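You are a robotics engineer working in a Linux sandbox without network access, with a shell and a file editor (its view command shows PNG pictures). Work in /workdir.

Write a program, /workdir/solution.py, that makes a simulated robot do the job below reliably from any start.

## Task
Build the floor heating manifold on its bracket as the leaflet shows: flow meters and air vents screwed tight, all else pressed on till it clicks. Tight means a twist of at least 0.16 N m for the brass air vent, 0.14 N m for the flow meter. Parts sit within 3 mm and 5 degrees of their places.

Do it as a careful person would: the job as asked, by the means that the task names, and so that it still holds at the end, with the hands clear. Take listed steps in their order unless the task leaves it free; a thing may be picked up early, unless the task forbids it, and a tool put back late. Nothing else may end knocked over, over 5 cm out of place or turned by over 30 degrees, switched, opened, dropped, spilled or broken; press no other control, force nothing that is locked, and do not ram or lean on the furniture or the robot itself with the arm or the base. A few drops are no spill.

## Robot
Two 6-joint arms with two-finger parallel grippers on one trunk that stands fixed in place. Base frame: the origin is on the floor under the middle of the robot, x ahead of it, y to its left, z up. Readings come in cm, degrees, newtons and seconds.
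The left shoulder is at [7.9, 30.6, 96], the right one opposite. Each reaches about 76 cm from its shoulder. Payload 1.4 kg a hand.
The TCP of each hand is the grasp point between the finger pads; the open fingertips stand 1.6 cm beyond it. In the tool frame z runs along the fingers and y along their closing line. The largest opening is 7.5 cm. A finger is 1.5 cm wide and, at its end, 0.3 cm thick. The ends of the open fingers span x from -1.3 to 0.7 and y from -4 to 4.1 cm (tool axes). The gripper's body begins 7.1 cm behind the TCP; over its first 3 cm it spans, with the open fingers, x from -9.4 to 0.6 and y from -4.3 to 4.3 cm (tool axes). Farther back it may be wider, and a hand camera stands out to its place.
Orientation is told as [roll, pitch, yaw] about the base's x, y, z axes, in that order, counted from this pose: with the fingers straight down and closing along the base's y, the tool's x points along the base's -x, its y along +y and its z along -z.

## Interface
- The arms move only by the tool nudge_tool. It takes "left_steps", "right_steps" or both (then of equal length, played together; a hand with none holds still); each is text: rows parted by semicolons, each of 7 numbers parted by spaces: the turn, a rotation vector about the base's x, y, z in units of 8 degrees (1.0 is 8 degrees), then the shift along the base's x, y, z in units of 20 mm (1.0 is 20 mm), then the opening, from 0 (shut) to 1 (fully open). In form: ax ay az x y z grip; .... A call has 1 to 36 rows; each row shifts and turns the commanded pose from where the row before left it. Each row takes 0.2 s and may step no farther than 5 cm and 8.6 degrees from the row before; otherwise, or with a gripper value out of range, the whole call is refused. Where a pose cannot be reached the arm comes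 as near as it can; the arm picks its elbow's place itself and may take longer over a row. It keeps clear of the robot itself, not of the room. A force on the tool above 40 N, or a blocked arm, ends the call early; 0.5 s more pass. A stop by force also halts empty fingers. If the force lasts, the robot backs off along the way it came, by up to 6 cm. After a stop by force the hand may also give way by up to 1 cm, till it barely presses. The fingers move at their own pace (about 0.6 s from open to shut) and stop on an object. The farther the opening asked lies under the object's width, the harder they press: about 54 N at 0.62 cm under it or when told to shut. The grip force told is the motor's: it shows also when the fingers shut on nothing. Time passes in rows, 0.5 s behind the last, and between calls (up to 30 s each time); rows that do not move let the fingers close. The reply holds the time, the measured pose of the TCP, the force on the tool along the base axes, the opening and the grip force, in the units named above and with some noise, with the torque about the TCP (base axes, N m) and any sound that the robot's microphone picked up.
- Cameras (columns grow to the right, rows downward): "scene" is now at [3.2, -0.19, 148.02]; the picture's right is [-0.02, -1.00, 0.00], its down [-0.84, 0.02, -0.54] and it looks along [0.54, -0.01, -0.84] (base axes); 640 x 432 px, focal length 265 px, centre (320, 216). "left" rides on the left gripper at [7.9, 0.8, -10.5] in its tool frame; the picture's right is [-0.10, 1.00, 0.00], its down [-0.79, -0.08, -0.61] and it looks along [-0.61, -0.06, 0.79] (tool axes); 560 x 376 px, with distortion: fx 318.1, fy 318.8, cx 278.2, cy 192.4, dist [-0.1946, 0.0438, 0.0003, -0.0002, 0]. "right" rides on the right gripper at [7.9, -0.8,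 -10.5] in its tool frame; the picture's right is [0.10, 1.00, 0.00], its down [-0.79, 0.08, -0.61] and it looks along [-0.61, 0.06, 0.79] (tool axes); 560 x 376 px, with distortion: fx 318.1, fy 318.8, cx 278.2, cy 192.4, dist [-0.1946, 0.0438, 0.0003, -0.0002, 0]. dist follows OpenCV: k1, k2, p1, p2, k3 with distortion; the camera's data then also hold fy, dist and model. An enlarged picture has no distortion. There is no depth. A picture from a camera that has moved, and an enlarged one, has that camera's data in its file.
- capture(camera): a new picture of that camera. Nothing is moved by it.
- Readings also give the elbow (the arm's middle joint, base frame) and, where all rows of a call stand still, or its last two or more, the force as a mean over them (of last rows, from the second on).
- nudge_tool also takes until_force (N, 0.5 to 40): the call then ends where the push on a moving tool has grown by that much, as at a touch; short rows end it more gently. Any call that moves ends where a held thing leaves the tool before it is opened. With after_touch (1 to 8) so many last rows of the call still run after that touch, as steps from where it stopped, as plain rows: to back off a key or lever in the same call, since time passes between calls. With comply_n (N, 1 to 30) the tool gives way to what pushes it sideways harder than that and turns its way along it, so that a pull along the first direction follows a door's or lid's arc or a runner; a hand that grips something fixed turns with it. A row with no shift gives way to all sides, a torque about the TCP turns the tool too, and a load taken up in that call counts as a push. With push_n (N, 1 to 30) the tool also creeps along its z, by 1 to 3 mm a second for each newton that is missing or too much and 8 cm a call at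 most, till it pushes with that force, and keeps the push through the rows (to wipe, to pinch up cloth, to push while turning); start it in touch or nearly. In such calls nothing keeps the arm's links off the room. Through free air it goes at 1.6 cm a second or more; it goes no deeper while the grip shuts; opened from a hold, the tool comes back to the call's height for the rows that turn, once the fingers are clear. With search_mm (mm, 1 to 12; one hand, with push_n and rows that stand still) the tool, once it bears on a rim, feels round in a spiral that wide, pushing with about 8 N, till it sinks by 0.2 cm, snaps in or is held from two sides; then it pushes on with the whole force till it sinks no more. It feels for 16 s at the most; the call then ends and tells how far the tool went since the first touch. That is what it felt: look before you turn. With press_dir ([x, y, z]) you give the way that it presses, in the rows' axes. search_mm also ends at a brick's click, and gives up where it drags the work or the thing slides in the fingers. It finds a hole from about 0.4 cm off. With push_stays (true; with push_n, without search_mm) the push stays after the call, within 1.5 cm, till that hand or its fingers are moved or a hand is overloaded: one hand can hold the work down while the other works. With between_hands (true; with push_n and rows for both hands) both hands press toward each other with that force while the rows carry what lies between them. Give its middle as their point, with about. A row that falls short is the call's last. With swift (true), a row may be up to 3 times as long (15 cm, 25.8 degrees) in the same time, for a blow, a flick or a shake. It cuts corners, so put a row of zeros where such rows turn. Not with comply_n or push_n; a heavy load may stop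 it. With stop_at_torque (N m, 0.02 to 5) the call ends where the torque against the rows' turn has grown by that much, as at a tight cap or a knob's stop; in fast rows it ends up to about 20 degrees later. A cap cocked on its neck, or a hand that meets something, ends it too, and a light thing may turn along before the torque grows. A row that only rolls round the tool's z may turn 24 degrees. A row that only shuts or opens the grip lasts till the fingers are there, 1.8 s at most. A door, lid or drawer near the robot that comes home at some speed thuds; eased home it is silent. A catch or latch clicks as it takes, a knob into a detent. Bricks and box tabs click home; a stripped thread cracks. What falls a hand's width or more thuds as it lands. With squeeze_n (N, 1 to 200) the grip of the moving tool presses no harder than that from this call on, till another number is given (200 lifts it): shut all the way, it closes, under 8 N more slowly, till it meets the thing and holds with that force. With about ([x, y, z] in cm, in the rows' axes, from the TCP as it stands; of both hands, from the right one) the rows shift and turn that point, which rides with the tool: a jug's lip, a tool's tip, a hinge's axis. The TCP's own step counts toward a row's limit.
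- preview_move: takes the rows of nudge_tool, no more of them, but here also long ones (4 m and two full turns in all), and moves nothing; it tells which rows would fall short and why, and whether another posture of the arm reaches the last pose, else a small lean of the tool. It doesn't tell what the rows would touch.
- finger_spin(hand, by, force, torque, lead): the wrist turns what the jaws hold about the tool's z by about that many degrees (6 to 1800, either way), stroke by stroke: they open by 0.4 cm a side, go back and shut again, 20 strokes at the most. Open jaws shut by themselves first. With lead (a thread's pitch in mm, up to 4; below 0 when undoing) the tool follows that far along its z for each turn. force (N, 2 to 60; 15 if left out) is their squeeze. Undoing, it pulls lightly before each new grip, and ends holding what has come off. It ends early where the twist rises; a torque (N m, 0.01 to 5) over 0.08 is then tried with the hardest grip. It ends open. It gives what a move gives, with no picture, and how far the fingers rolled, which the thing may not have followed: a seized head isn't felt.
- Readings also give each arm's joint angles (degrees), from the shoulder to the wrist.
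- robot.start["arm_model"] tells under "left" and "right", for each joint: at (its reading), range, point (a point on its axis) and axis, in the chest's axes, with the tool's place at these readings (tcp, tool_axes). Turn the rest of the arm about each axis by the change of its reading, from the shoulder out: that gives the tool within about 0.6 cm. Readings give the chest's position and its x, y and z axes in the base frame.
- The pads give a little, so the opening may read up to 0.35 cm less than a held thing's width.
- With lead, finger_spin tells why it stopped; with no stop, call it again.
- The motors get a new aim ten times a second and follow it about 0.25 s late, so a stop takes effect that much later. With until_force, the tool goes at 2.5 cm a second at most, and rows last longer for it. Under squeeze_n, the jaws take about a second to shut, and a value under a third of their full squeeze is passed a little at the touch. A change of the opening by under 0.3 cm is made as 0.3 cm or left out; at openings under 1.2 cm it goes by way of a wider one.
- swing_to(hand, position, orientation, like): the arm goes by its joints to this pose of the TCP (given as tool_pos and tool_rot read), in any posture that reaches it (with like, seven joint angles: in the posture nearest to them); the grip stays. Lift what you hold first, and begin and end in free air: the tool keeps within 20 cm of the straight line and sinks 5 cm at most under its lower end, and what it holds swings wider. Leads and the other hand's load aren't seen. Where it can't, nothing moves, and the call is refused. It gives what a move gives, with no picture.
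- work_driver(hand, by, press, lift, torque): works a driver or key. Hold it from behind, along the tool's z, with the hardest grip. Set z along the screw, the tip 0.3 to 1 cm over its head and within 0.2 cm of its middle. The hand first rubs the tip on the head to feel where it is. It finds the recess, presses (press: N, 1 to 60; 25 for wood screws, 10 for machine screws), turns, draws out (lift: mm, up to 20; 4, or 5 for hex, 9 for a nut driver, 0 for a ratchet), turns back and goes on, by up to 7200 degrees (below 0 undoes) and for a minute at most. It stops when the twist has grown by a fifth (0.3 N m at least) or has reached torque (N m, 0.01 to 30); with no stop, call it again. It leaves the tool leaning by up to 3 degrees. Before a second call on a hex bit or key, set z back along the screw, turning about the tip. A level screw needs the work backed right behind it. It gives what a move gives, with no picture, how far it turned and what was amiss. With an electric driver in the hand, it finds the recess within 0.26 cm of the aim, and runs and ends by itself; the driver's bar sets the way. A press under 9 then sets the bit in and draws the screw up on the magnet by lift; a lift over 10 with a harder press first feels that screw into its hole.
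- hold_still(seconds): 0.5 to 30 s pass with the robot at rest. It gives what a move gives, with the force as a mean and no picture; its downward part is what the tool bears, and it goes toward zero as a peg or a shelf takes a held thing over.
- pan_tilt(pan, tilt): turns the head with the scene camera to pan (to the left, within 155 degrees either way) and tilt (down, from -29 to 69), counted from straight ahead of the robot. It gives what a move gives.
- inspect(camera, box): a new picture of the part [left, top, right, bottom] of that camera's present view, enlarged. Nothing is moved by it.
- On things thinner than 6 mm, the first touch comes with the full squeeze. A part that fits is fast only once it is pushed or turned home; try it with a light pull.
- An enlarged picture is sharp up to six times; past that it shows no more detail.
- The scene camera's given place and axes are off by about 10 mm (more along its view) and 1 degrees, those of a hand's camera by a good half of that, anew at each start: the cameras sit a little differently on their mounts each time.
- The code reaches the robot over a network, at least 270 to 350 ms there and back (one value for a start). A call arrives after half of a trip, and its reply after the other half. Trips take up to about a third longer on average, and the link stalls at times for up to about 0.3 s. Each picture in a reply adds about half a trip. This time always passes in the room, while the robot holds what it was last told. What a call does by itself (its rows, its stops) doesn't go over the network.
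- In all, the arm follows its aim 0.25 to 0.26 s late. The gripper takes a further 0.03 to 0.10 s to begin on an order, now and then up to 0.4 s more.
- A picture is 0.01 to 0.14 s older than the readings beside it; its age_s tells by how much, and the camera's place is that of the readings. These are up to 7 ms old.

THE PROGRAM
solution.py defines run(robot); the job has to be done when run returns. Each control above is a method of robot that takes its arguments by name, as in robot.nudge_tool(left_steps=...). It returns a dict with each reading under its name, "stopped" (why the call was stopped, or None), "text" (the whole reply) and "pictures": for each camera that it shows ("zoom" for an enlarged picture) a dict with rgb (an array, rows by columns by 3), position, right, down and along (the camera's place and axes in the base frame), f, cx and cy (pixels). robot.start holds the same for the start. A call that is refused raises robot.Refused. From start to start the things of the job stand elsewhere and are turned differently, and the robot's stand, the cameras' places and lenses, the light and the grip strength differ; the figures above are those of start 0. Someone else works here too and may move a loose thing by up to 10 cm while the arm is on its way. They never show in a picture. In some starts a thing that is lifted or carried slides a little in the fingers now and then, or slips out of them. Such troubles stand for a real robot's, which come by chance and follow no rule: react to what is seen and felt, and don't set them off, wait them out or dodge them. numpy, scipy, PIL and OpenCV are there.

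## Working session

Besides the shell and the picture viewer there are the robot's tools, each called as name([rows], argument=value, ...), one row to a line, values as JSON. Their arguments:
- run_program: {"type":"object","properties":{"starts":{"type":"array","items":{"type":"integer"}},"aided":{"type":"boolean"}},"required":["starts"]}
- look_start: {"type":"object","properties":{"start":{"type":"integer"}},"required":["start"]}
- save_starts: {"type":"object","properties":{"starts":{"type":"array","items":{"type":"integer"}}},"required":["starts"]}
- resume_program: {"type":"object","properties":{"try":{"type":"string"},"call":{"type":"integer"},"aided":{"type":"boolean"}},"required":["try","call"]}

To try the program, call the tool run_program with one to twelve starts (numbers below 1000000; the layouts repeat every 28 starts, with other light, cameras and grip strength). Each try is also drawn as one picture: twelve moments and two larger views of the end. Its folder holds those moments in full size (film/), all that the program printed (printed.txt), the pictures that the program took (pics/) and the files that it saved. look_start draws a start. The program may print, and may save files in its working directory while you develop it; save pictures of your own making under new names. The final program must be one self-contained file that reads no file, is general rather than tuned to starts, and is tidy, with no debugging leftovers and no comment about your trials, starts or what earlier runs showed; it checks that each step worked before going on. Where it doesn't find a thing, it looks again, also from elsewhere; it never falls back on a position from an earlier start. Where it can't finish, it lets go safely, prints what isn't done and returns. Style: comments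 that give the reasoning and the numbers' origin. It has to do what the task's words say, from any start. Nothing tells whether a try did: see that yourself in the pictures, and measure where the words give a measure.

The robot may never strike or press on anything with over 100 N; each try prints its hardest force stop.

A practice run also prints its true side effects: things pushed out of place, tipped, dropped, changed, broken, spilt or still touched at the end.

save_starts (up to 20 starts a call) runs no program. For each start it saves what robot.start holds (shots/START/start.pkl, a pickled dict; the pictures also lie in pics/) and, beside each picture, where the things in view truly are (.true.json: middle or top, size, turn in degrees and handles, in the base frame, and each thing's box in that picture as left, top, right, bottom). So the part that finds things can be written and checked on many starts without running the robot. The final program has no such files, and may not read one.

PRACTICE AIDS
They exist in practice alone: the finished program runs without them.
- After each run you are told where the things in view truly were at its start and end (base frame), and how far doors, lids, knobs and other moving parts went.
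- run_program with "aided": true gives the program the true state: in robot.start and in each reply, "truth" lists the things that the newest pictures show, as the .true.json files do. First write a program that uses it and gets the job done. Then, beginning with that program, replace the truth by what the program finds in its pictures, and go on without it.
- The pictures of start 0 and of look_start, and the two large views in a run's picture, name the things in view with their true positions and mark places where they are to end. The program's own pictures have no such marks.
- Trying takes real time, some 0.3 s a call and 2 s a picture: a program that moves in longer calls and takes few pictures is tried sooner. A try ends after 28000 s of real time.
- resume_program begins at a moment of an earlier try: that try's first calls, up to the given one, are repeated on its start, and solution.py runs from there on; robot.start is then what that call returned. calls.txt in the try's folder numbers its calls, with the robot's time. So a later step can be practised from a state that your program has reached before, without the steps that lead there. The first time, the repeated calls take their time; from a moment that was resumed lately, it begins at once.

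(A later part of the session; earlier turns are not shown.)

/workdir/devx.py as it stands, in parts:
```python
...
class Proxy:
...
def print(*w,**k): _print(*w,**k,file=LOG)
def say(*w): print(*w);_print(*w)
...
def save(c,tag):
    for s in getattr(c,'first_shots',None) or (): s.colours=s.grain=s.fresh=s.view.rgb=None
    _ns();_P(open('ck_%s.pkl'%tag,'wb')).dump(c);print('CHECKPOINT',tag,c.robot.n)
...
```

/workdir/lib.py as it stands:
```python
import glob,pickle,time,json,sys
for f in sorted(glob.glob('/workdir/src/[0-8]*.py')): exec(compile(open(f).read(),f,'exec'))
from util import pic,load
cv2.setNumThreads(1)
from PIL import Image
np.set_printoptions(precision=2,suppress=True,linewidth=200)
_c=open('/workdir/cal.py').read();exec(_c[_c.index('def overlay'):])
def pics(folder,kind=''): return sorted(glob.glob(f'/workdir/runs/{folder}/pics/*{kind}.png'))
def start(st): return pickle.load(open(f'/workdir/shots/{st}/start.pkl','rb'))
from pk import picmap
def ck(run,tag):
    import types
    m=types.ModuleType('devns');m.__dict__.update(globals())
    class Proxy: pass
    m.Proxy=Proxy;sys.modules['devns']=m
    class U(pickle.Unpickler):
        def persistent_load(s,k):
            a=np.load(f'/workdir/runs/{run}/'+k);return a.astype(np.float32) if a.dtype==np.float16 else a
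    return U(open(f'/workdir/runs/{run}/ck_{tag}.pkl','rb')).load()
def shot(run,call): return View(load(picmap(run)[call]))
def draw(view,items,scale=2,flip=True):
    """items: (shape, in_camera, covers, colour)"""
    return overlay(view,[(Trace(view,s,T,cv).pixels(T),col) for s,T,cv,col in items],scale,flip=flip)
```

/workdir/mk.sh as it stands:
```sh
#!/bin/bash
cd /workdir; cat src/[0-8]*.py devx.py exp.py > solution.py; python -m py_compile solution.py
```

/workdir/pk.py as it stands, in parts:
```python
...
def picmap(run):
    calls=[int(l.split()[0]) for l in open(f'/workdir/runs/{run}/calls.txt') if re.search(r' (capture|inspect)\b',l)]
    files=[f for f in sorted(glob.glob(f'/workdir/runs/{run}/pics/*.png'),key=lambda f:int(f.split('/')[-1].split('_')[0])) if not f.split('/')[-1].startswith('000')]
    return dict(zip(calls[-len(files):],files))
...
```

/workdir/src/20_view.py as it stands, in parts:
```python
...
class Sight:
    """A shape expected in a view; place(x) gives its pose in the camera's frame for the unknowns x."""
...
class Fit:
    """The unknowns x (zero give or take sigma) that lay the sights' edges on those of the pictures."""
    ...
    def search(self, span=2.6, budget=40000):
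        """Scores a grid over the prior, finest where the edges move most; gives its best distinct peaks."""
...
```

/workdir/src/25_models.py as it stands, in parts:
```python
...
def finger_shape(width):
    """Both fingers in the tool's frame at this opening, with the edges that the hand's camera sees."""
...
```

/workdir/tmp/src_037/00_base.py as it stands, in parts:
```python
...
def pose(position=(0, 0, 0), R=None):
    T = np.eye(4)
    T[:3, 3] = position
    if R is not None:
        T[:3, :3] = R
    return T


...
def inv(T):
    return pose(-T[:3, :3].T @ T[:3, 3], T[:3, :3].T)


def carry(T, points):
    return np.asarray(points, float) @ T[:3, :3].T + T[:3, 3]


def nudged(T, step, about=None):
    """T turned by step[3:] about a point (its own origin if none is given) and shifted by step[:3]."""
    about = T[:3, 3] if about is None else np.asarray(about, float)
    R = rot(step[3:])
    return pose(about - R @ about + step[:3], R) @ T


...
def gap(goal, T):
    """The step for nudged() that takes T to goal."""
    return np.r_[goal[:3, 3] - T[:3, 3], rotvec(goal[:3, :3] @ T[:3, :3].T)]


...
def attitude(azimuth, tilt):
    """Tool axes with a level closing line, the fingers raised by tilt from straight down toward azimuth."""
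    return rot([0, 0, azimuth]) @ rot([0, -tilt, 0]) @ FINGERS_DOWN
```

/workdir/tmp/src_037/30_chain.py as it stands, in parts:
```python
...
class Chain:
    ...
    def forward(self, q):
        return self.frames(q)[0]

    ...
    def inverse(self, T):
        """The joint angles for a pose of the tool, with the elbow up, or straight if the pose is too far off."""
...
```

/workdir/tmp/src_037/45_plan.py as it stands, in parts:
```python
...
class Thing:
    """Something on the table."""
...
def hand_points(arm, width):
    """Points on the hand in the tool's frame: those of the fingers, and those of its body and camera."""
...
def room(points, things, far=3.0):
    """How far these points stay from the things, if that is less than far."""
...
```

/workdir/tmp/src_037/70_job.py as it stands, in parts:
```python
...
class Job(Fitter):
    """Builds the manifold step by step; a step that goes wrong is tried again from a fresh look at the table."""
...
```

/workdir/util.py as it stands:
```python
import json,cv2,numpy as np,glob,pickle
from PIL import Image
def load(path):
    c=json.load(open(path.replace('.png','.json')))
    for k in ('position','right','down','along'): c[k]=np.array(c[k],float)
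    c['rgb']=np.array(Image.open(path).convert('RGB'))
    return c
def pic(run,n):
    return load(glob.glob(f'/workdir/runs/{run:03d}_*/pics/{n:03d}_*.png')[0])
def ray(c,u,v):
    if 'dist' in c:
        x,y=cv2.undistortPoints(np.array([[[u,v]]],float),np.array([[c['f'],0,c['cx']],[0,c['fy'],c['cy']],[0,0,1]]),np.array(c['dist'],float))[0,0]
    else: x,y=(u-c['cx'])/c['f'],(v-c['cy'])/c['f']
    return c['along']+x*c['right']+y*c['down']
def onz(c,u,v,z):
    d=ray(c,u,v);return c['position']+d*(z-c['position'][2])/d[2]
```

View /workdir/tmp/m.png

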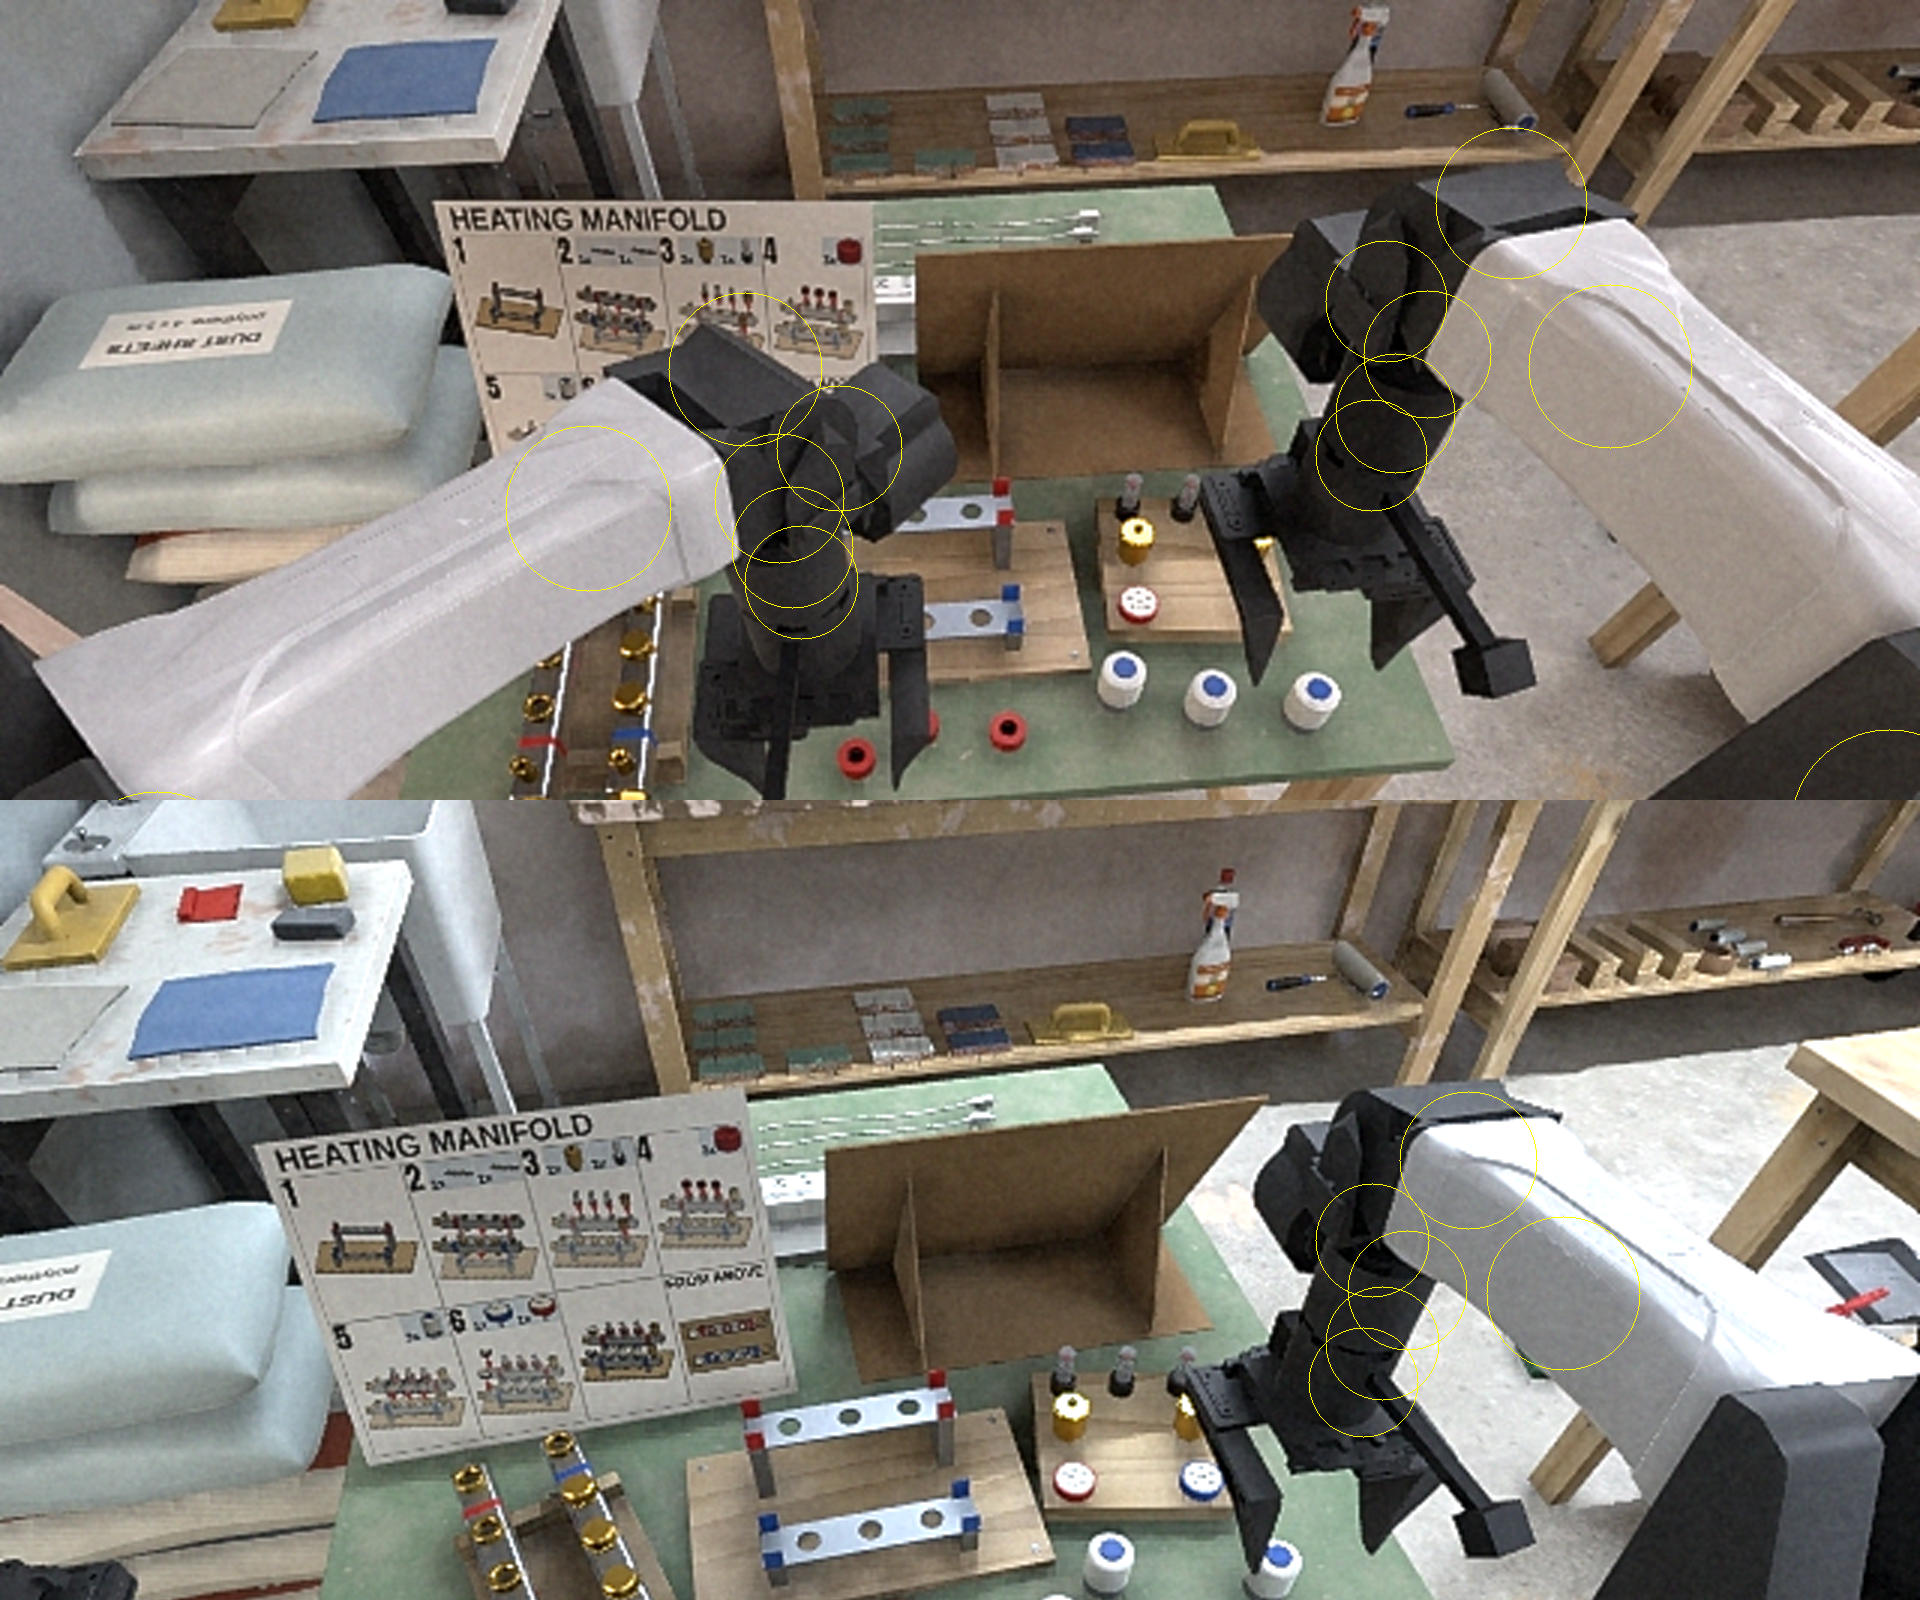

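```bash
cd /workdir; cat > exp.py <<'E'
import re
def go(robot):
    c=Job(Proxy(robot));arm=c.arms['right'];T0=arm.chain.forward(arm.aim)
    for y,z,az,tilt in [(-17,78,0,45),(-17,78,0,30),(-17,78,0,65),(-17,85,0,45),(-17,92,0,45),(-17,97,0,45),(0,78,30,45),(0,78,-20,45),(-30,78,0,45),(-42,78,0,45),(-50,78,0,45),(-55,78,0,45),(-30,78,60,45),(-30,78,-60,45),(-17,78,0,5),(-17,78,0,-20),(-17,88,0,5),(10,80,40,45)]:
        T=pose([46,y,z],attitude(az,tilt));g=gap(T,T0)
        rows=[np.r_[g[3:]/8,g[:3]/2,1]]+[np.r_[0,0,0,-.4,0,0,1]]*34
        try: r=robot.preview_move(right_steps=';'.join(' '.join('%.4f'%v for v in row) for row in rows))
        except robot.Refused as e: say(y,z,az,tilt,'refused',e);continue
        t=[l for l in r['text'].split('\n') if l and not l.startswith(('left_','right_','chest','head','time'))]
        m=re.search(r'rows? (\d+)',' '.join(t));k=int(m.group(1)) if m else None
        if k:
            P=pose([-.8*(k-1),0,0])@T;pts=carry(P,np.vstack(hand_points(arm,7.5)));i=pts[:,0].argmin();q=arm.chain.inverse(P)
            say(y,z,az,tilt,'row',k,'tcp x %.1f'%P[0,3],'min',pts[i].round(1),'q',q.round(0),' '.join(t)[:150].split('row',1)[1][-110:])
        else: say(y,z,az,tilt,t)
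E
./mk.sh
```

```text
(no output)
```

run_program(starts=[0], aided=true)

```text
start 0: the program ran to its end; ended at 5 s after 18 calls; force stops 0; side effects: none; picture: runs/042_start0/film.png
truly, at the start (base frame, cm): red flow bar middle [49.3, 28.2, 78.3], turned 23.0 degrees; blue return bar middle [52.4, 20.8, 78.3], turned 23.0 degrees; flow meter middle [68.7, -28.8, 78.6], turned -97.0 degrees; flow meter middle [68.0, -34.7, 78.6], turned -97.0 degrees; flow meter middle [67.2, -40.7, 78.6], turned -97.0 degrees; red locking collar middle [45.2, 4.8, 74.9], turned -81.0 degrees; red locking collar middle [41.5, -7.4, 74.9], turned -108.0 degrees; red locking collar middle [44.7, -14.5, 74.9], turned -66.0 degrees; brass air vent middle [62.7, -28.1, 78.3], turned -97.0 degrees; brass air vent middle [61.3, -40.0, 78.3], turned -97.0 degrees; white valve head middle [44.8, -20.9, 76.7], turned -63.0 degrees; white valve head middle [46.9, -34.9, 76.7], turned -100.0 degrees; white valve head middle [43.7, -44.6, 76.7], turned -88.0 degrees; red thermometer middle [56.2, -27.3, 75.8], turned -97.0 degrees; blue thermometer middle [54.8, -39.2, 75.8], turned -97.0 degrees; bar rest middle [51.5, 24.8, 75.3], turned -67.0 degrees
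truly, at the end (base frame, cm): red flow bar middle [49.3, 28.2, 78.3], turned 23.0 degrees; blue return bar middle [52.4, 20.8, 78.3], turned 23.0 degrees; flow meter middle [68.7, -28.8, 78.6], turned -97.0 degrees; flow meter middle [68.0, -34.7, 78.6], turned -97.0 degrees; flow meter middle [67.2, -40.7, 78.6], turned -97.0 degrees; red locking collar middle [45.2, 4.8, 74.9], turned -81.0 degrees; red locking collar middle [41.5, -7.4, 74.9], turned -108.0 degrees; red locking collar middle [44.7, -14.5, 74.9], turned -66.0 degrees; brass air vent middle [62.7, -28.1, 78.3], turned -97.0 degrees; brass air vent middle [61.3, -40.0, 78.3], turned -97.0 degrees; white valve head middle [44.8, -20.9, 76.7], turned -63.0 degrees; white valve head middle [46.9, -34.9, 76.7], turned -100.0 degrees; white valve head middle [43.7, -44.6, 76.7], turned -88.0 degrees; red thermometer middle [56.2, -27.3, 75.8], turned -97.0 degrees; blue thermometer middle [54.8, -39.2, 75.8], turned -97.0 degrees; bar rest middle [51.5, 24.8, 75.3], turned -67.0 degrees
24, 25, 26, 27, 28, 29, 30, 31, 32, 33, 34, 35 (row 19: the arm would meet the robot's body; shor
-17 78 0 30 row 20 tcp x 30.8 min [ 16.  -16.8  82.8] q [ 33.  10. 149.  -5. 106.  29.]  22, 23, 24, 25, 26, 27, 28, 29, 30, 31, 32, 33, 34, 35 (row 20: the arm would meet the robot's body; short by
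-17 78 0 65 row 22 tcp x 29.2 min [ 13.8 -16.7  75.8] q [ 52.  33. 174. -80. 136.  29.]  24, 25, 26, 27, 28, 29, 30, 31, 32, 33, 34, 35 (row 22: the arm would meet the robot's body; short by 0.7 cm 
-17 85 0 45 row 30 tcp x 22.8 min [  7.3 -16.8  85.8] q [ 58. -26. 162.  16. 127.  48.]  32, 33, 34, 35 (row 30: the arm would meet the robot's body; short by 0.7 cm and 0.0 degrees; no clear postur
-17 92 0 45 ['every row is in reach']
-17 97 0 45 ['every row is in reach']
0 78 30 45 row 22 tcp x 29.2 min [15.7 -7.6 78.8] q [ 59.  23. 140. -25. 110.  21.]  24, 25, 26, 27, 28, 29, 30, 31, 32, 33, 34, 35 (row 22: the arm would meet the robot's body; short by 1.0 cm 
0 78 -20 45 row 19 tcp x 31.6 min [16.4  3.2 79. ] q [ 62.  36. 110.  26. 134.  79.]  21, 22, 23, 24, 25, 26, 27, 28, 29, 30, 31, 32, 33, 34, 35 (row 19: the arm would meet the robot's body; shor
-30 78 0 45 row 19 tcp x 31.6 min [ 16.1 -29.8  78.8] q [  0.   5. 172. -42.  90.   0.]  21, 22, 23, 24, 25, 26, 27, 28, 29, 30, 31, 32, 33, 34, 35 (row 19: the arm would meet the robot's body; shor
-42 78 0 45 row 19 tcp x 31.6 min [ 16.1 -41.8  78.8] q [-35.  10. 162. -31.  66. -27.]  21, 22, 23, 24, 25, 26, 27, 28, 29, 30, 31, 32, 33, 34, 35 (row 19: the arm would meet the robot's body; shor
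-50 78 0 45 ['every row is in reach']
-55 78 0 45 ['every row is in reach']
-30 78 60 45 row 29 tcp x 23.6 min [ 15.7 -43.   81.2] q [-29.   2. 163.  14.  45. -89.]  31, 32, 33, 34, 35 (row 29: the arm would meet the robot's body; short by 0.8 cm and 0.0 degrees; no clear po
-30 78 -60 45 row 27 tcp x 25.2 min [ 15.6 -17.8  79. ] q [ 27.   4. 160.  12. 135.  85.]  29, 30, 31, 32, 33, 34, 35 (row 27: the arm would meet the robot's body; short by 1.0 cm and 0.0 degrees; no 
-17 78 0 5 ['every row is in reach']
-17 78 0 -20 row 1 tcp x 46.0 min [ 40.2 -16.8  92.4] q [15. 87. 14. 99. 85. 14.] ow 1: joint 4 at its end (1 is at the shoulder); short by 1.3 cm and 1.0 degrees; another posture of the arm r
-17 88 0 5 ['every row is in reach']
10 80 40 45 row 24 tcp x 27.6 min [15.6  0.1 80.8] q [ 66.  30. 120. -12. 108.  19.]  26, 27, 28, 29, 30, 31, 32, 33, 34, 35 (row 24: the arm would meet the robot's body; short by 1.0 cm and 0.0
```

```bash
cd /workdir; grep -n -B9 -A8 "\[274\] SAID" runs/037_start42/log.txt | cut -c1-170; echo; grep -n -B26 -A2 "\[255\] SAID" runs/037_start45/log.txt | cut -c1-150;  echo; grep -n -B12 -A2 "\[354\] SAID" runs/037_start45/log.txt | cut -c1-150; sed -n '250,256p;349,356p' runs/037_start45/calls.txt
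```

```text
181-[268 588]   held 0.67 0.78 SLID [ 0.02  0.   -0.05  0.13  2.97 -0.16]
182-[268 588]   hand 0.77 1368 [-0.1   0.1   0.03 -0.05 -0.17  0.16]
183-[268 588]   off [-0.28 -0.05 -0.03 -2.83  1.93  0.15]
184-[270 591]   held 0.7 0.75  [-0.09 -0.02  0.07  0.18 -1.14 -0.32]
185-[270 591]   hand 0.75 1335 [-0.06  0.02 -0.11 -0.04 -0.    0.08]
186-[270 591]   off [ 0.09  0.02  0.01  0.08 -0.03 -0.04]
187-[273 595]   held 0.76 0.78  [-0.06 -0.02  0.05  0.15 -0.82 -0.28]
188-[273 595]   hand 0.76 1368 [ 0.1  -0.09  0.22  0.28 -0.15 -0.06]
189-[273 595]   gauge [ 0.14  0.05  0.73  0.43 -0.    0.27] by joints [-0.04  0.14  0.51] [-0.64 -0.91  5.99]
190:   [274] SAID ['stopped in row 10 (right hand): the force on the tool passed its limit at 40 N (the readings are from after the stop); the commanded pose is now the m
191-flow meter, middle socket: right arm stopped in row 10 (right hand): the force on the tool passed its limit at 40 N (the readings are from after the stop); the comman
192-[279 611]   held 0.9 0.91  [-0.01 -0.02 -0.02  0.04  0.19 -0.13]
193-[279 611]   hand 0.77 218 [ 0.12  0.01  0.05  0.36  0.07 -0.26]
194-[279 611]   off [ 0.05  0.07 -0.09  0.42  0.35 -0.23]
195-[284 618]   hand 0.74 486 [-0.06  0.06 -0.03 -0.06 -0.04  0.05]
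196-[284 618]   thing flow meter 0.89 100 [-0.    0.   -0.   -0.    0.    0.    0.07 -0.05  0.2  -0.01 -0.21 -0.01]
197-[286 624] occupant flow meter 0.04 [-0.19 -0.27  0.38  2.16  1.25 -0.  ]
198-[287 624] occupant flow meter 0.03 [-0.52  0.11  0.32  4.82  5.97 -0.  ]

160-[197 461]   off [-0.13 -0.05 -0.11 -0.11  0.25  0.05]
161-[200 465]   held 0.62 0.71 SLID [ 0.03  0.01  0.03 -0.41 -0.34  0.77]
162-[200 465]   hand 0.75 951 [-0.09 -0.09  0.14  0.06 -0.27 -0.46]
163-[200 465]   gauge [-0.01 -0.01  0.51  0.71  0.16 -0.92] by joints [0.07 0.06 0.38] [-1.16 -0.05  1.1 ]
164-[204 472]   held 0.49 0.62 SLID [ 0.05 -0.04 -0.02  0.76  0.69 -1.44]
165-[204 472]   hand 0.75 738 [-0.6  -0.75 -0.55  0.24  0.34 -0.07]
166-[204 472]   gauge [ 0.05 -0.14  0.46  1.1  -0.53  0.23] by joints [0.52 0.49 0.86] [ 19.45   7.04 -10.43]
167-[208 480]   stroke left 1.0 60 22.5 -75.0
168-[211 492]   hand 0.77 1131 [0.05 0.09 0.05 0.15 0.04 0.08]
169-[213 495]   hand 0.7 1200 [-0.02  0.05  0.04 -0.08 -0.2   0.06]
170-[215 499]   hand 0.73 1121 [-0.   -0.03 -0.07  0.04  0.08 -0.25]
171-[219 506]   width 2.48
172-[220 510]   turned 93.15 False 0.11 2.54
173-[224 518]   width 2.51
174-[225 524]   turned 92.91 False 0.05 2.57
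175-[229 532]   width 2.48
176-[230 537]   turned 93.45 False 0.08 2.57
177-[234 545]   width 2.48
178-[235 550]   turned 93.1 False 0.07 2.6
179-[239 558]   width 2.48
180-[240 563]   turned 93.43 False 0.01 2.54
181-[244 571]   width 2.51
182-[245 578]   turned 92.59 False 0.11 2.54
183-[249 586]   width 2.51
184-[250 591]   turned 93.88 False 0.06 2.54
185-[254 598]   width 2.48
186:   [255] SAID ['stopped in row 8 (left hand): the force on the tool passed its limit at 40 N (the readings are from after the stop); the commanded
187-flow meter, left socket: left arm stopped in row 8 (left hand): the force on the tool passed its limit at 40 N (the readings are from after the st
188-   TRUTH flow meter [([62.9, -21.2, 78.6], 0), ([64.5, -27.0, 78.6], 0), ([62.5, 4.0, 89.2], 0)] KNOWN [(array([64.4 ,  4.76, 89.53]), 0)] missing

226-[331 752]   held 0.75 0.78  [-0.    0.01  0.05  0.31  0.09 -0.39]
227-[331 752]   hand 0.71 1284 [-0.17 -0.1  -0.29  0.16  0.18  0.16]
228-[331 752]   gauge [-0.11  0.12  0.48  0.05  0.14  0.05] by joints [0.04 0.22 0.76] [ 4.95  1.79 -6.19]
229-[335 760]   stroke right 1.0 60 67.5 -15.0
230-[337 764]   hand 0.73 1299 [ 0.01  0.16 -0.07  0.05  0.03  0.19]
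231-[339 767]   hand 0.74 1357 [ 0.01 -0.01  0.15  0.21 -0.04  0.08]
232-[341 770]   hand 0.27 1509 [-0.   -0.03  0.08 -0.18  0.3   0.03]
233-[344 776]   width 2.51
234-[345 781]   turned 82.29 False 0.18 2.48
235-[350 790]   width 2.51
236-   [351] SAID ['stopped in row 10 (right hand): the torque grew by the amount asked; the commanded pose is now the measured one']
237-[351 794]   turned 59.23 True -0.05 2.51
238:   [354] SAID ['stopped in row 3 (right hand): the arm was blocked; the commanded pose is now the measured one']
239-flow meter, middle socket: right arm stopped in row 3 (right hand): the arm was blocked; the commanded pose is now the measured one
240-   [355] SAID ['stopped in row 1 (right hand): the arm was blocked; the commanded pose is now the measured one']
250 590.6 s nudge_tool
251 591.8 s nudge_tool
252 595.3 s nudge_tool
253 596.7 s nudge_tool
254 598.5 s nudge_tool
255 601.4 s nudge_tool
256 602.8 s nudge_tool
349 788.5 s nudge_tool
350 790.3 s nudge_tool
351 793.9 s nudge_tool
352 795.1 s nudge_tool
353 797.6 s nudge_tool
354 799.6 s nudge_tool
355 801.1 s nudge_tool
356 808.3 s nudge_tool
```

```bash
cd /workdir; python pk.py 037_start45 3 0.8 215 339 341 487 037_start42:273 037_start42:451; grep -n "mount" runs/037_start45/log.txt | head -3
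```

```text
1:[0 0] mount 0.94 [-0.21  0.35 -0.89 -0.11 -0.14  0.35]
2:[1 4] mount 0.92 [ 0.14  0.43  1.    0.06 -0.44 -0.36]
200:   [286] SAID ['stopped in row 9 (left hand): the torque grew by the amount asked; the commanded pose is now the measured one']
```

View /workdir/tmp/m.png

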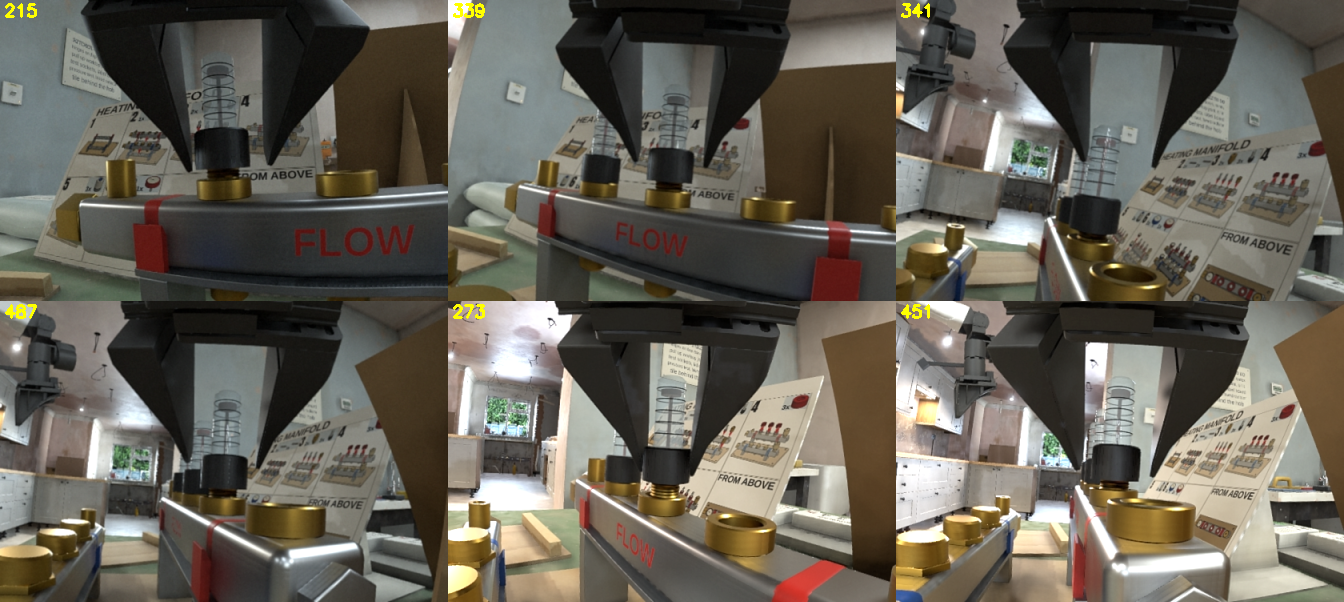

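```bash
cd /workdir; cat > t53.py <<'E'
exec(open('lib.py').read())
run='037_start45'
LL=pickle.load(open(f'runs/{run}/looks.pkl','rb'))
c=ck(run,'prep')
for call in (337,339,341,485,487,215):
    L=[l for l in LL if l['call']==call][-1];arm=c.arms[L['side']];v=shot(run,call);T=L['T']
    things=[Thing(n,P) for n,P,f in L['things'] if f]
    f=Fit([Sight(v,t.shape,lambda x,P=t.pose:inv(nudged(T,x)@L['mount'])@P,[(finger_shape(L['width']),inv(L['mount']),.1)]) for t in things],[.6,.6,.4,2,2,2])
    P=nudged(T,f.x);fi,bo=hand_points(arm,L['width'])
    aim=arm.chain.forward(L['aim']);rd=arm.chain.forward(L['q'])
    print(call,'support %.2f'%f.support,f.x,'T',T[:3,3],'az',np.degrees(np.arctan2(T[1,2],T[0,2])).round(),'F',L['force'],'aim-read',gap(aim,rd),'q',L['q'].round())
    for nm,Q in(('read',T),('seen',P)):
        print('    ',nm,'cam',(Q@L['mount'])[:3,3],'body room %.2f'%room(carry(Q,bo),things),'fingers %.2f'%room(carry(Q,fi),things))
    print('    ',[(n,P[:3,3].round(1)) for n,P,f in L['things'] if n in('red bar','flow meter')])
E
OMP_NUM_THREADS=1 timeout 500 python t53.py
```

```text
337 support 0.59 [ 0.01  0.16 -0.07  0.07  0.02  0.2 ] T [60.15 -3.03 91.32] az 27.0 F [ 2.85  1.16 -0.31] aim-read [ 0.16  0.42  0.53 -0.05 -0.74  1.2 ] q [26. 40. 85.  1. 90. -1.]
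     read cam [ 48.26 -10.45  89.16] body room 3.00 fingers 3.00
     seen cam [ 48.3  -10.33  89.09] body room 3.00 fingers 3.00
     [('flow meter', array([64.5, -0.7, 86.3])), ('flow meter', array([ 67. , -26.2,  75.4])), ('flow meter', array([64.4,  4.8, 85.8])), ('red bar', array([64.5, -0.7, 82.5]))]
339 support 0.60 [ 0.01 -0.01  0.16  0.24 -0.09  0.08] T [63.99 -0.94 89.19] az 27.0 F [-2.91 -1.72  0.38] aim-read [ 0.07  0.1  -0.31 -1.1   0.5   0.42] q [26. 52. 68.  5. 90. -1.]
     read cam [52.1  -8.37 87.04] body room 2.61 fingers 1.36
     seen cam [52.12 -8.39 87.14] body room 2.72 fingers 1.52
     [('flow meter', array([64.5, -0.7, 86.3])), ('flow meter', array([ 67. , -26.2,  75.4])), ('flow meter', array([64.4,  4.8, 85.8])), ('red bar', array([64.5, -0.7, 82.5]))]
341 support 0.32 [ 1.13  0.26  0.39  2.96 -0.48 -1.39] T [63.83 -1.58 88.39] az 69.0 F [-0.38  0.31 -0.53] aim-read [ 0.25  0.48  0.51  0.01 -1.04  0.99] q [ 17.  68.  36.  35.  48. -31.]
     read cam [ 59.75 -15.01  86.34] body room 2.14 fingers 0.51
     seen cam [ 60.57 -14.52  86.  ] body room 1.27 fingers 0.99
     [('flow meter', array([64.5, -0.7, 86.3])), ('flow meter', array([ 67. , -26.2,  75.4])), ('flow meter', array([64.4,  4.8, 85.8])), ('red bar', array([64.5, -0.7, 82.5]))]
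485 support 0.58 [-0.02  0.09  0.14  0.21  0.01  0.15] T [64.06 -6.53 88.96] az 23.0 F [-2.74 -0.87  0.04] aim-read [-0.71 -0.84 -1.79 -0.98  4.47 -2.35] q [21. 47. 79. -0. 90. -1.]
     read cam [ 51.7  -13.12  86.72] body room 2.86 fingers 1.14
     seen cam [ 51.7  -13.06  86.83] body room 2.97 fingers 1.28
     [('flow meter', array([64.5, -0.7, 85.8])), ('flow meter', array([64.6, -6.2, 86.3])), ('flow meter', array([64.4,  4.8, 85.8])), ('red bar', array([64.5, -0.7, 82.5]))]
487 support 0.48 [ 0.24  0.19  0.6   0.25 -1.53  0.09] T [64.1  -6.82 89.03] az 70.0 F [ 0.29  0.23 -0.33] aim-read [-0.83 -0.53 -1.47 -2.77  3.16 -0.99] q [ 12.  64.  44.  34.  43. -34.]
     read cam [ 59.92 -20.14  86.55] body room 3.00 fingers 1.08
     seen cam [ 60.25 -19.95  86.99] body room 3.00 fingers 1.72
     [('flow meter', array([64.5, -0.7, 85.8])), ('flow meter', array([64.6, -6.2, 86.3])), ('flow meter', array([64.4,  4.8, 85.8])), ('red bar', array([64.5, -0.7, 82.5]))]
215 support 0.60 [-0.01 -0.02 -0.07  0.05 -0.15 -0.23] T [64.6   4.43 88.38] az 23.0 F [-2.06  2.59  0.37] aim-read [-0.02 -0.33 -1.01 -1.83 -2.92 -0.54] q [ 34.  62.  45.  32. 135.  41.]
     read cam [53.09  0.27 87.23] body room 2.58 fingers 0.63
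     seen cam [53.06  0.3  87.13] body room 2.48 fingers 0.61
     [('flow meter', array([ 65.3, -20.4,  75.4])), ('flow meter', array([ 67. , -26.2,  75.4])), ('flow meter', array([64.4,  4.8, 86.3])), ('red bar', array([64.5, -0.7, 82.5]))]
```

```bash
cd /workdir; cat > t54.py <<'E'
exec(open('lib.py').read())
run='037_start45'
LL=pickle.load(open(f'runs/{run}/looks.pkl','rb'))
ims=[]
for call in (341,):
    L=[l for l in LL if l['call']==call][-1];v=shot(run,call);T=L['T']
    things=[Thing(n,P) for n,P,f in L['things'] if f]
    best=None
    rng=np.random.default_rng(0)
    for k in range(14):
        T1=nudged(T,rng.normal(size=6)*[.8,.8,.3,1.5,1.5,2.5])
        f=Fit([Sight(v,t.shape,lambda x,P=t.pose:inv(nudged(T1,x)@L['mount'])@P,[(finger_shape(L['width']),inv(L['mount']),.1)]) for t in things],[.4,.4,.3,1.5,1.5,1.5])
        P=nudged(T1,f.x);print('%.2f'%f.support,gap(P,T))
        if best is None or f.support>best[0]: best=f.support,P
    for Q in (T,best[1]):
        ims.append(np.array(draw(v,[(t.shape,inv(Q@L['mount'])@t.pose,[],(255,255,0)) for t in things],1.3)))
    c=ck(run,'prep');arm=c.arms['right'];print('dq',arm.chain.inverse(best[1])-arm.chain.inverse(T))
    print('room',room(carry(best[1],hand_points(arm,4)[1]),things))
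Image.fromarray(np.hstack(ims)).save('tmp/m.png')
print(open(picmap(run)[341].replace('.png','.json')).read())
E
OMP_NUM_THREADS=1 timeout 500 python t54.py
```

```text
0.34 [ 1.2  -0.28  0.39  1.54 -2.8  -0.78]
0.32 [ 1.19  0.49  0.03 -1.79  0.3  -3.01]
0.31 [-0.81 -0.74 -0.01 -1.57 -0.7   0.39]
0.33 [ 0.64  0.59  0.49  1.19 -1.09 -2.28]
0.30 [ 0.95 -0.23 -0.09 -1.58 -1.22  0.58]
0.32 [-0.01  0.07  0.49  2.63  0.26  1.28]
0.32 [ 0.5   0.03  0.47  3.37 -4.06  2.11]
0.31 [ 1.62  0.6   0.5   0.03 -0.33  2.62]
0.35 [ 1.94  0.48 -0.03  0.26  1.11  0.54]
0.32 [-1.42 -0.3   0.3   3.91 -2.59 -2.64]
0.30 [-0.   -0.79  0.52  1.85  0.56 -1.83]
0.32 [ 1.4   1.12 -0.08 -0.66 -0.88  0.23]
0.30 [ 1.17 -0.39  0.68 -1.34 -1.48  1.54]
0.33 [ 0.44  1.39  0.48  2.79 -3.29 -3.05]
dq [ -0.31  14.71 -29.29  15.73  -1.02  -0.24]
room 0.31719386287566476
{"position": [58.92, -14.63, 86.27], "right": [-0.9439, 0.3303, 0.0073], "down": [-0.0129, -0.0592, 0.9982], "along": [0.3302, 0.9421, 0.0601], "f": 318.1, "cx": 278.2, "cy": 192.4, "fy": 318.8, "dist": [-0.1946, 0.0438, 0.0003, -0.0002, 0], "model": "radial", "age_s": 0.053}
```

View /workdir/tmp/m.png

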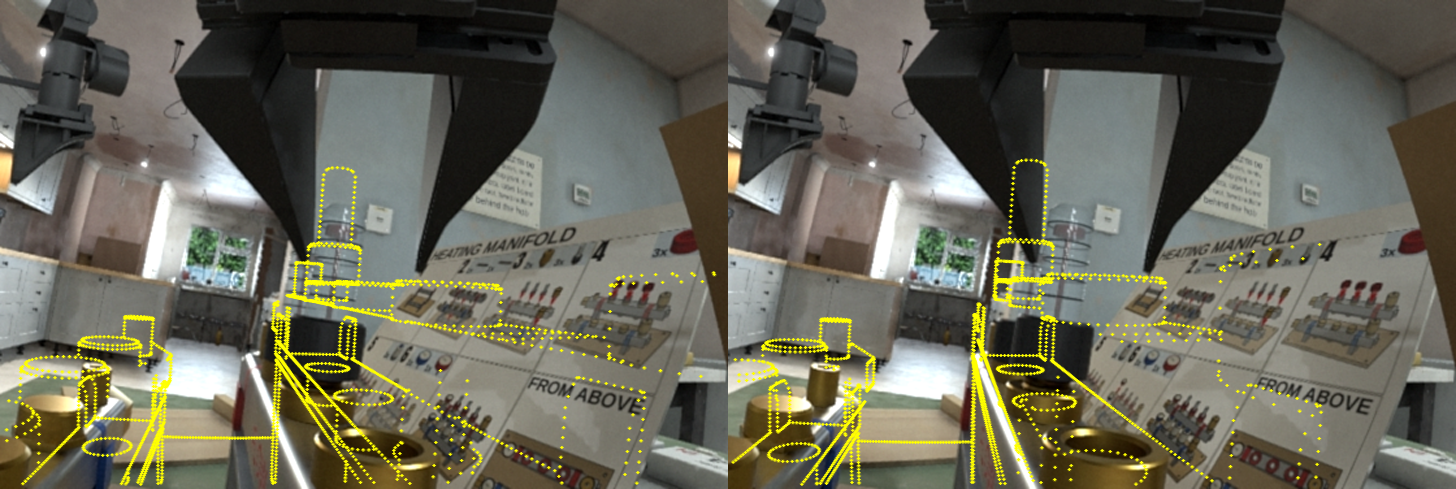

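```bash
cd /workdir; cat > t54.py <<'E'
exec(open('lib.py').read())
run='037_start45'
LL=pickle.load(open(f'runs/{run}/looks.pkl','rb'))
ims=[]
c=ck(run,'prep');arm=c.arms['right']
for call in (341,487):
    L=[l for l in LL if l['call']==call][-1];v=shot(run,call);T=L['T']
    things=[Thing(n,P) for n,P,f in L['things'] if f or (n=='flow meter' and P[2,3]>80)]
    best=None
    rng=np.random.default_rng(0)
    for k in range(22 if call==341 else 10):
        T1=nudged(T,np.r_[[.7,0,2.3,0,0,0] if call==341 else [.3,0,1,0,0,0]]+rng.normal(size=6)*[.6,.6,.5,2,2,4])
        f=Fit([Sight(v,t.shape,lambda x,P=t.pose:inv(nudged(T1,x)@L['mount'])@P,[(finger_shape(L['width']),inv(L['mount']),.1)]) for t in things],[.4,.4,.3,1.5,1.5,1.5])
        P=nudged(T1,f.x)
        if best is None or f.support>best[0]: best=f.support,P;print('%.2f'%f.support,gap(P,T))
    Q=best[1]
    ims.append(np.array(draw(v,[(t.shape,inv(Q@L['mount'])@t.pose,[],(255,255,0)) for t in things],1.3)))
    print('dq',arm.chain.inverse(best[1])-arm.chain.inverse(T),'cam',(Q@L['mount'])[:3,3])
    print('room',room(carry(best[1],hand_points(arm,4)[1]),things),room(carry(best[1],hand_points(arm,4)[0]),things))
Image.fromarray(np.hstack(ims)).save('tmp/m.png')
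E
OMP_NUM_THREADS=1 timeout 550 python t54.py
```

```text
0.29 [ 0.3  -0.41  1.87 -1.45 -1.13  2.52]
0.30 [ 1.5   0.56  1.78 -0.74 -1.75  4.29]
0.31 [ 1.27  0.2   1.59 -4.7  -2.08  1.95]
0.32 [ 0.19 -0.75  1.96 -0.84 -4.53 -2.04]
0.35 [ 2.35  1.21  3.26 -4.08 -0.22  0.66]
0.36 [ 1.48  0.69  3.28 -3.84 -1.95 -2.35]
dq [  1.45  10.39 -29.29  18.64   5.69  -0.6 ] cam [ 60.73 -14.25  90.37]
room 2.8026617833445293 0.3958319310848989
0.49 [ 0.24  0.23  0.6   0.23 -1.47  0.08]
0.49 [ 0.23  0.22  0.6   0.23 -1.48  0.06]
dq [ 0.19 -0.75  0.73 -1.52  0.15  0.06] cam [ 60.23 -19.91  87.  ]
room 3.0 0.5555905755325365
```

View /workdir/tmp/m.png

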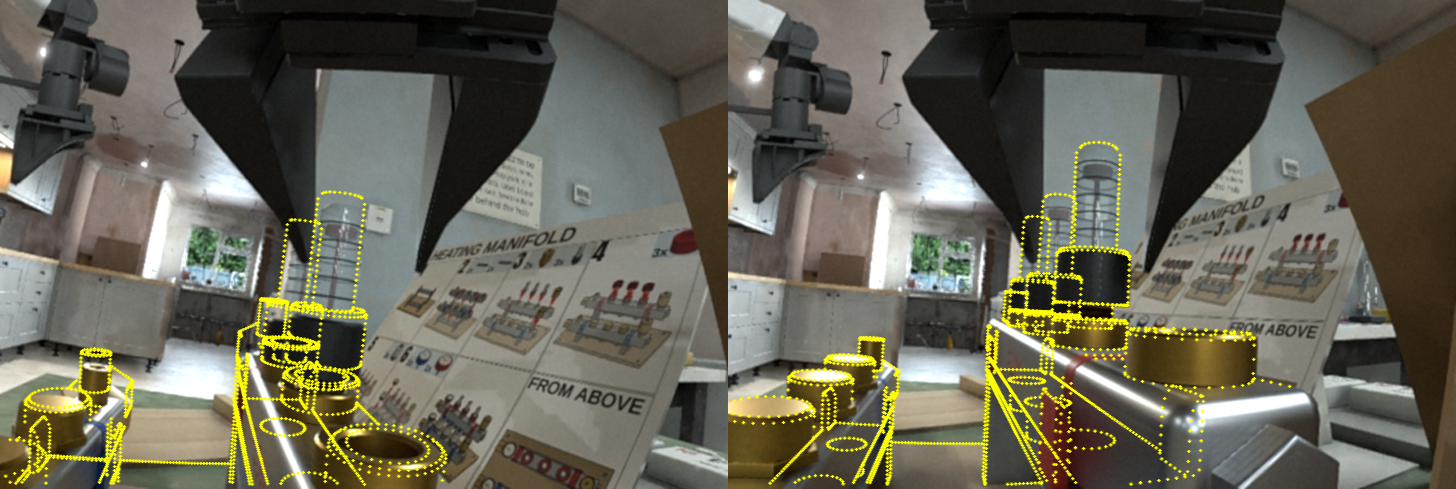

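```bash
cd /workdir; grep -H "   hand " runs/03[137]_start*/log.txt | awk '{ if ($4<0.5 && $5>600) print }' | sed -E 's/runs\///; s/\/log.txt//' | cut -c1-110 | head -50; grep -h "   hand " runs/03[137]_start*/log.txt | awk '$5>600' | wc -l
```

```text
031_start15:[198 434]   hand 0.26 1170 [ 0.07  0.07  0.02 -0.03  0.01  0.06]
033_start16:[844 1840]   hand 0.44 1242 [-0.12 -0.09 -0.05 -0.14  0.2   0.06]
037_start31:[833 1708]   hand 0.46 1082 [ 0.13 -0.02 -0.12 -0.78 -0.18 -0.87]
037_start31:[833 1708]   hand 0.47 1075 [ 0.01 -0.07 -0.02 -0.24 -0.12 -0.25]
037_start41:[685 1483]   hand 0.34 739 [-0.2   0.02 -0.09 -0.01  0.72  0.15]
037_start42:[1039 2190]   hand 0.39 924 [-0.06 -0.03 -0.07 -0.02  0.04 -0.05]
037_start45:[341 770]   hand 0.27 1509 [-0.   -0.03  0.08 -0.18  0.3   0.03]
037_start45:[365 824]   hand 0.29 1485 [ 0.24  0.06 -0.25 -0.37  0.08  0.17]
037_start45:[487 1076]   hand 0.42 1287 [ 0.23  0.27  0.23  0.78 -0.49 -0.45]
037_start45:[510 1124]   hand 0.29 1173 [-0.05  0.05  0.09  0.28 -0.13 -0.06]
2466
```

```bash
cd /workdir; cat > t55.py <<'E'
exec(open('lib.py').read())
ims=[]
for run,call in (('037_start45',365),('037_start45',510),('037_start41',685),('037_start42',1039)):
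    LL=pickle.load(open(f'runs/{run}/looks.pkl','rb'))
    L=[l for l in LL if l['call']==call][-1];v=shot(run,call);T=L['T']
    things=[Thing(n,P) for n,P,f in L['things'] if f]
    ims.append(np.array(draw(v,[(t.shape,inv(T@L['mount'])@t.pose,[],(255,255,0)) for t in things],1.1)))
    print(run,call,L['q'].round(),L['force'],json.load(open(picmap(run)[call].replace('.png','.json')))['age_s'],'trail',np.array(L['trail']).round(1)[-2:],L['aim'])
Image.fromarray(np.vstack([np.hstack(ims[:2]),np.hstack(ims[2:])])).save('tmp/m.png')
E
OMP_NUM_THREADS=1 timeout 550 python t55.py; sed -n '338,346p' runs/037_start45/calls.txt; grep -n -A8 "^\[685 " runs/037_start41/log.txt | cut -c1-160 | head -12
```

```text
037_start45 365 [ 18.  69.  34.  36.  49. -31.] [-0.26  0.99 -0.5 ] 0.033 trail [[ 26.1  52.1  68.7   5.2  90.7  -1. ]
 [ 17.6  69.8  33.8  36.1  49.1 -31.3]] [ 17.59  69.32  33.74  35.35  48.54 -31.86]
037_start45 510 [ 12.  66.  38.  38.  45. -36.] [ 0.51  1.35 -1.09] 0.049 trail [[ 21.5  47.   76.9   2.2  89.8  -1.3]
 [ 12.4  66.6  38.   38.5  44.9 -36.4]] [ 11.94  62.55  48.82  30.78  44.44 -37.4 ]
037_start41 685 [29. 46. 60. 23. 94.  4.] [-16.56   0.52  -3.05] 0.025 trail [[28.7 45.7 60.3 22.7 93.6  3.8]
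 [28.8 45.7 60.2 22.8 94.   3.8]] [ 27.24  52.98  49.37  -9.38 109.35  -2.59]
037_start42 1039 [ 21.  28. 119. -20.  88.  -2.] [ 1.53 -0.93 -0.23] 0.026 trail [[ 21.4  27.6 118.9 -20.2  87.7  -2.5]
 [ 21.4  27.5 119.1 -20.2  87.8  -2.6]] [ 21.34  27.14 119.08 -19.57  86.76  -5.4 ]
338 766.9 s nudge_tool
339 767.2 s capture
340 770.1 s nudge_tool
341 770.4 s capture
342 772.7 s nudge_tool
343 774.3 s nudge_tool
344 776.4 s nudge_tool
345 781.1 s nudge_tool
346 782.3 s nudge_tool
403:[685 1483]   held 0.79 0.84  [ 0.08 -0.01 -0.13  0.01  0.54 -0.11]
404:[685 1483]   hand 0.34 739 [-0.2   0.02 -0.09 -0.01  0.72  0.15]
405:[685 1483]   off [-2.04 -0.17 -0.72  0.23  3.98  0.13]
406-   [689] SAID ['stopped in row 5 (right hand): the force on the tool passed its limit at 43 N (the readings are from after the stop); the commanded pose is 
407-collar, left meter: right arm stopped in row 5 (right hand): the force on the tool passed its limit at 43 N (the readings are from after the stop); the comm
408-[697 1511]   held 0.25 0.49 SLID [-0.26  0.01 -0.33 -0.03  4.16  0.11]
409-[697 1511]   hand 0.71 783 [ 0.11 -0.37 -0.06 -0.48  0.23 -0.23]
410-[697 1511]   off [-1.01 -0.83 -0.14 -0.13  7.3   0.41]
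411-[702 1520]   held 0.51 0.59 SLID [-0.29 -0.02 -0.19  0.01  1.22 -0.29]
412-[702 1520]   hand 0.76 764 [-0.14  0.14  0.11 -0.39 -0.12  0.27]
413-[702 1520]   off [-0.24 -0.28  0.23 -0.95  2.13  0.66]Traceback (most recent call last):
  File "/workdir/t55.py", line 9, in <module>
    Image.fromarray(np.vstack([np.hstack(ims[:2]),np.hstack(ims[2:])])).save('tmp/m.png')
                                                  ~~~~~~~~~^^^^^^^^^
    return _nx.concatenate(arrs, 1, dtype=dtype, casting=casting)
           ~~~~~~~~~~~~~~~^^^^^^^^^^^^^^^^^^^^^^^^^^^^^^^^^^^^^^^
ValueError: all the input array dimensions except for the concatenation axis must match exactly, but along dimension 0, the array at index 0 has size 414 and the array at index 1 has size 413
```

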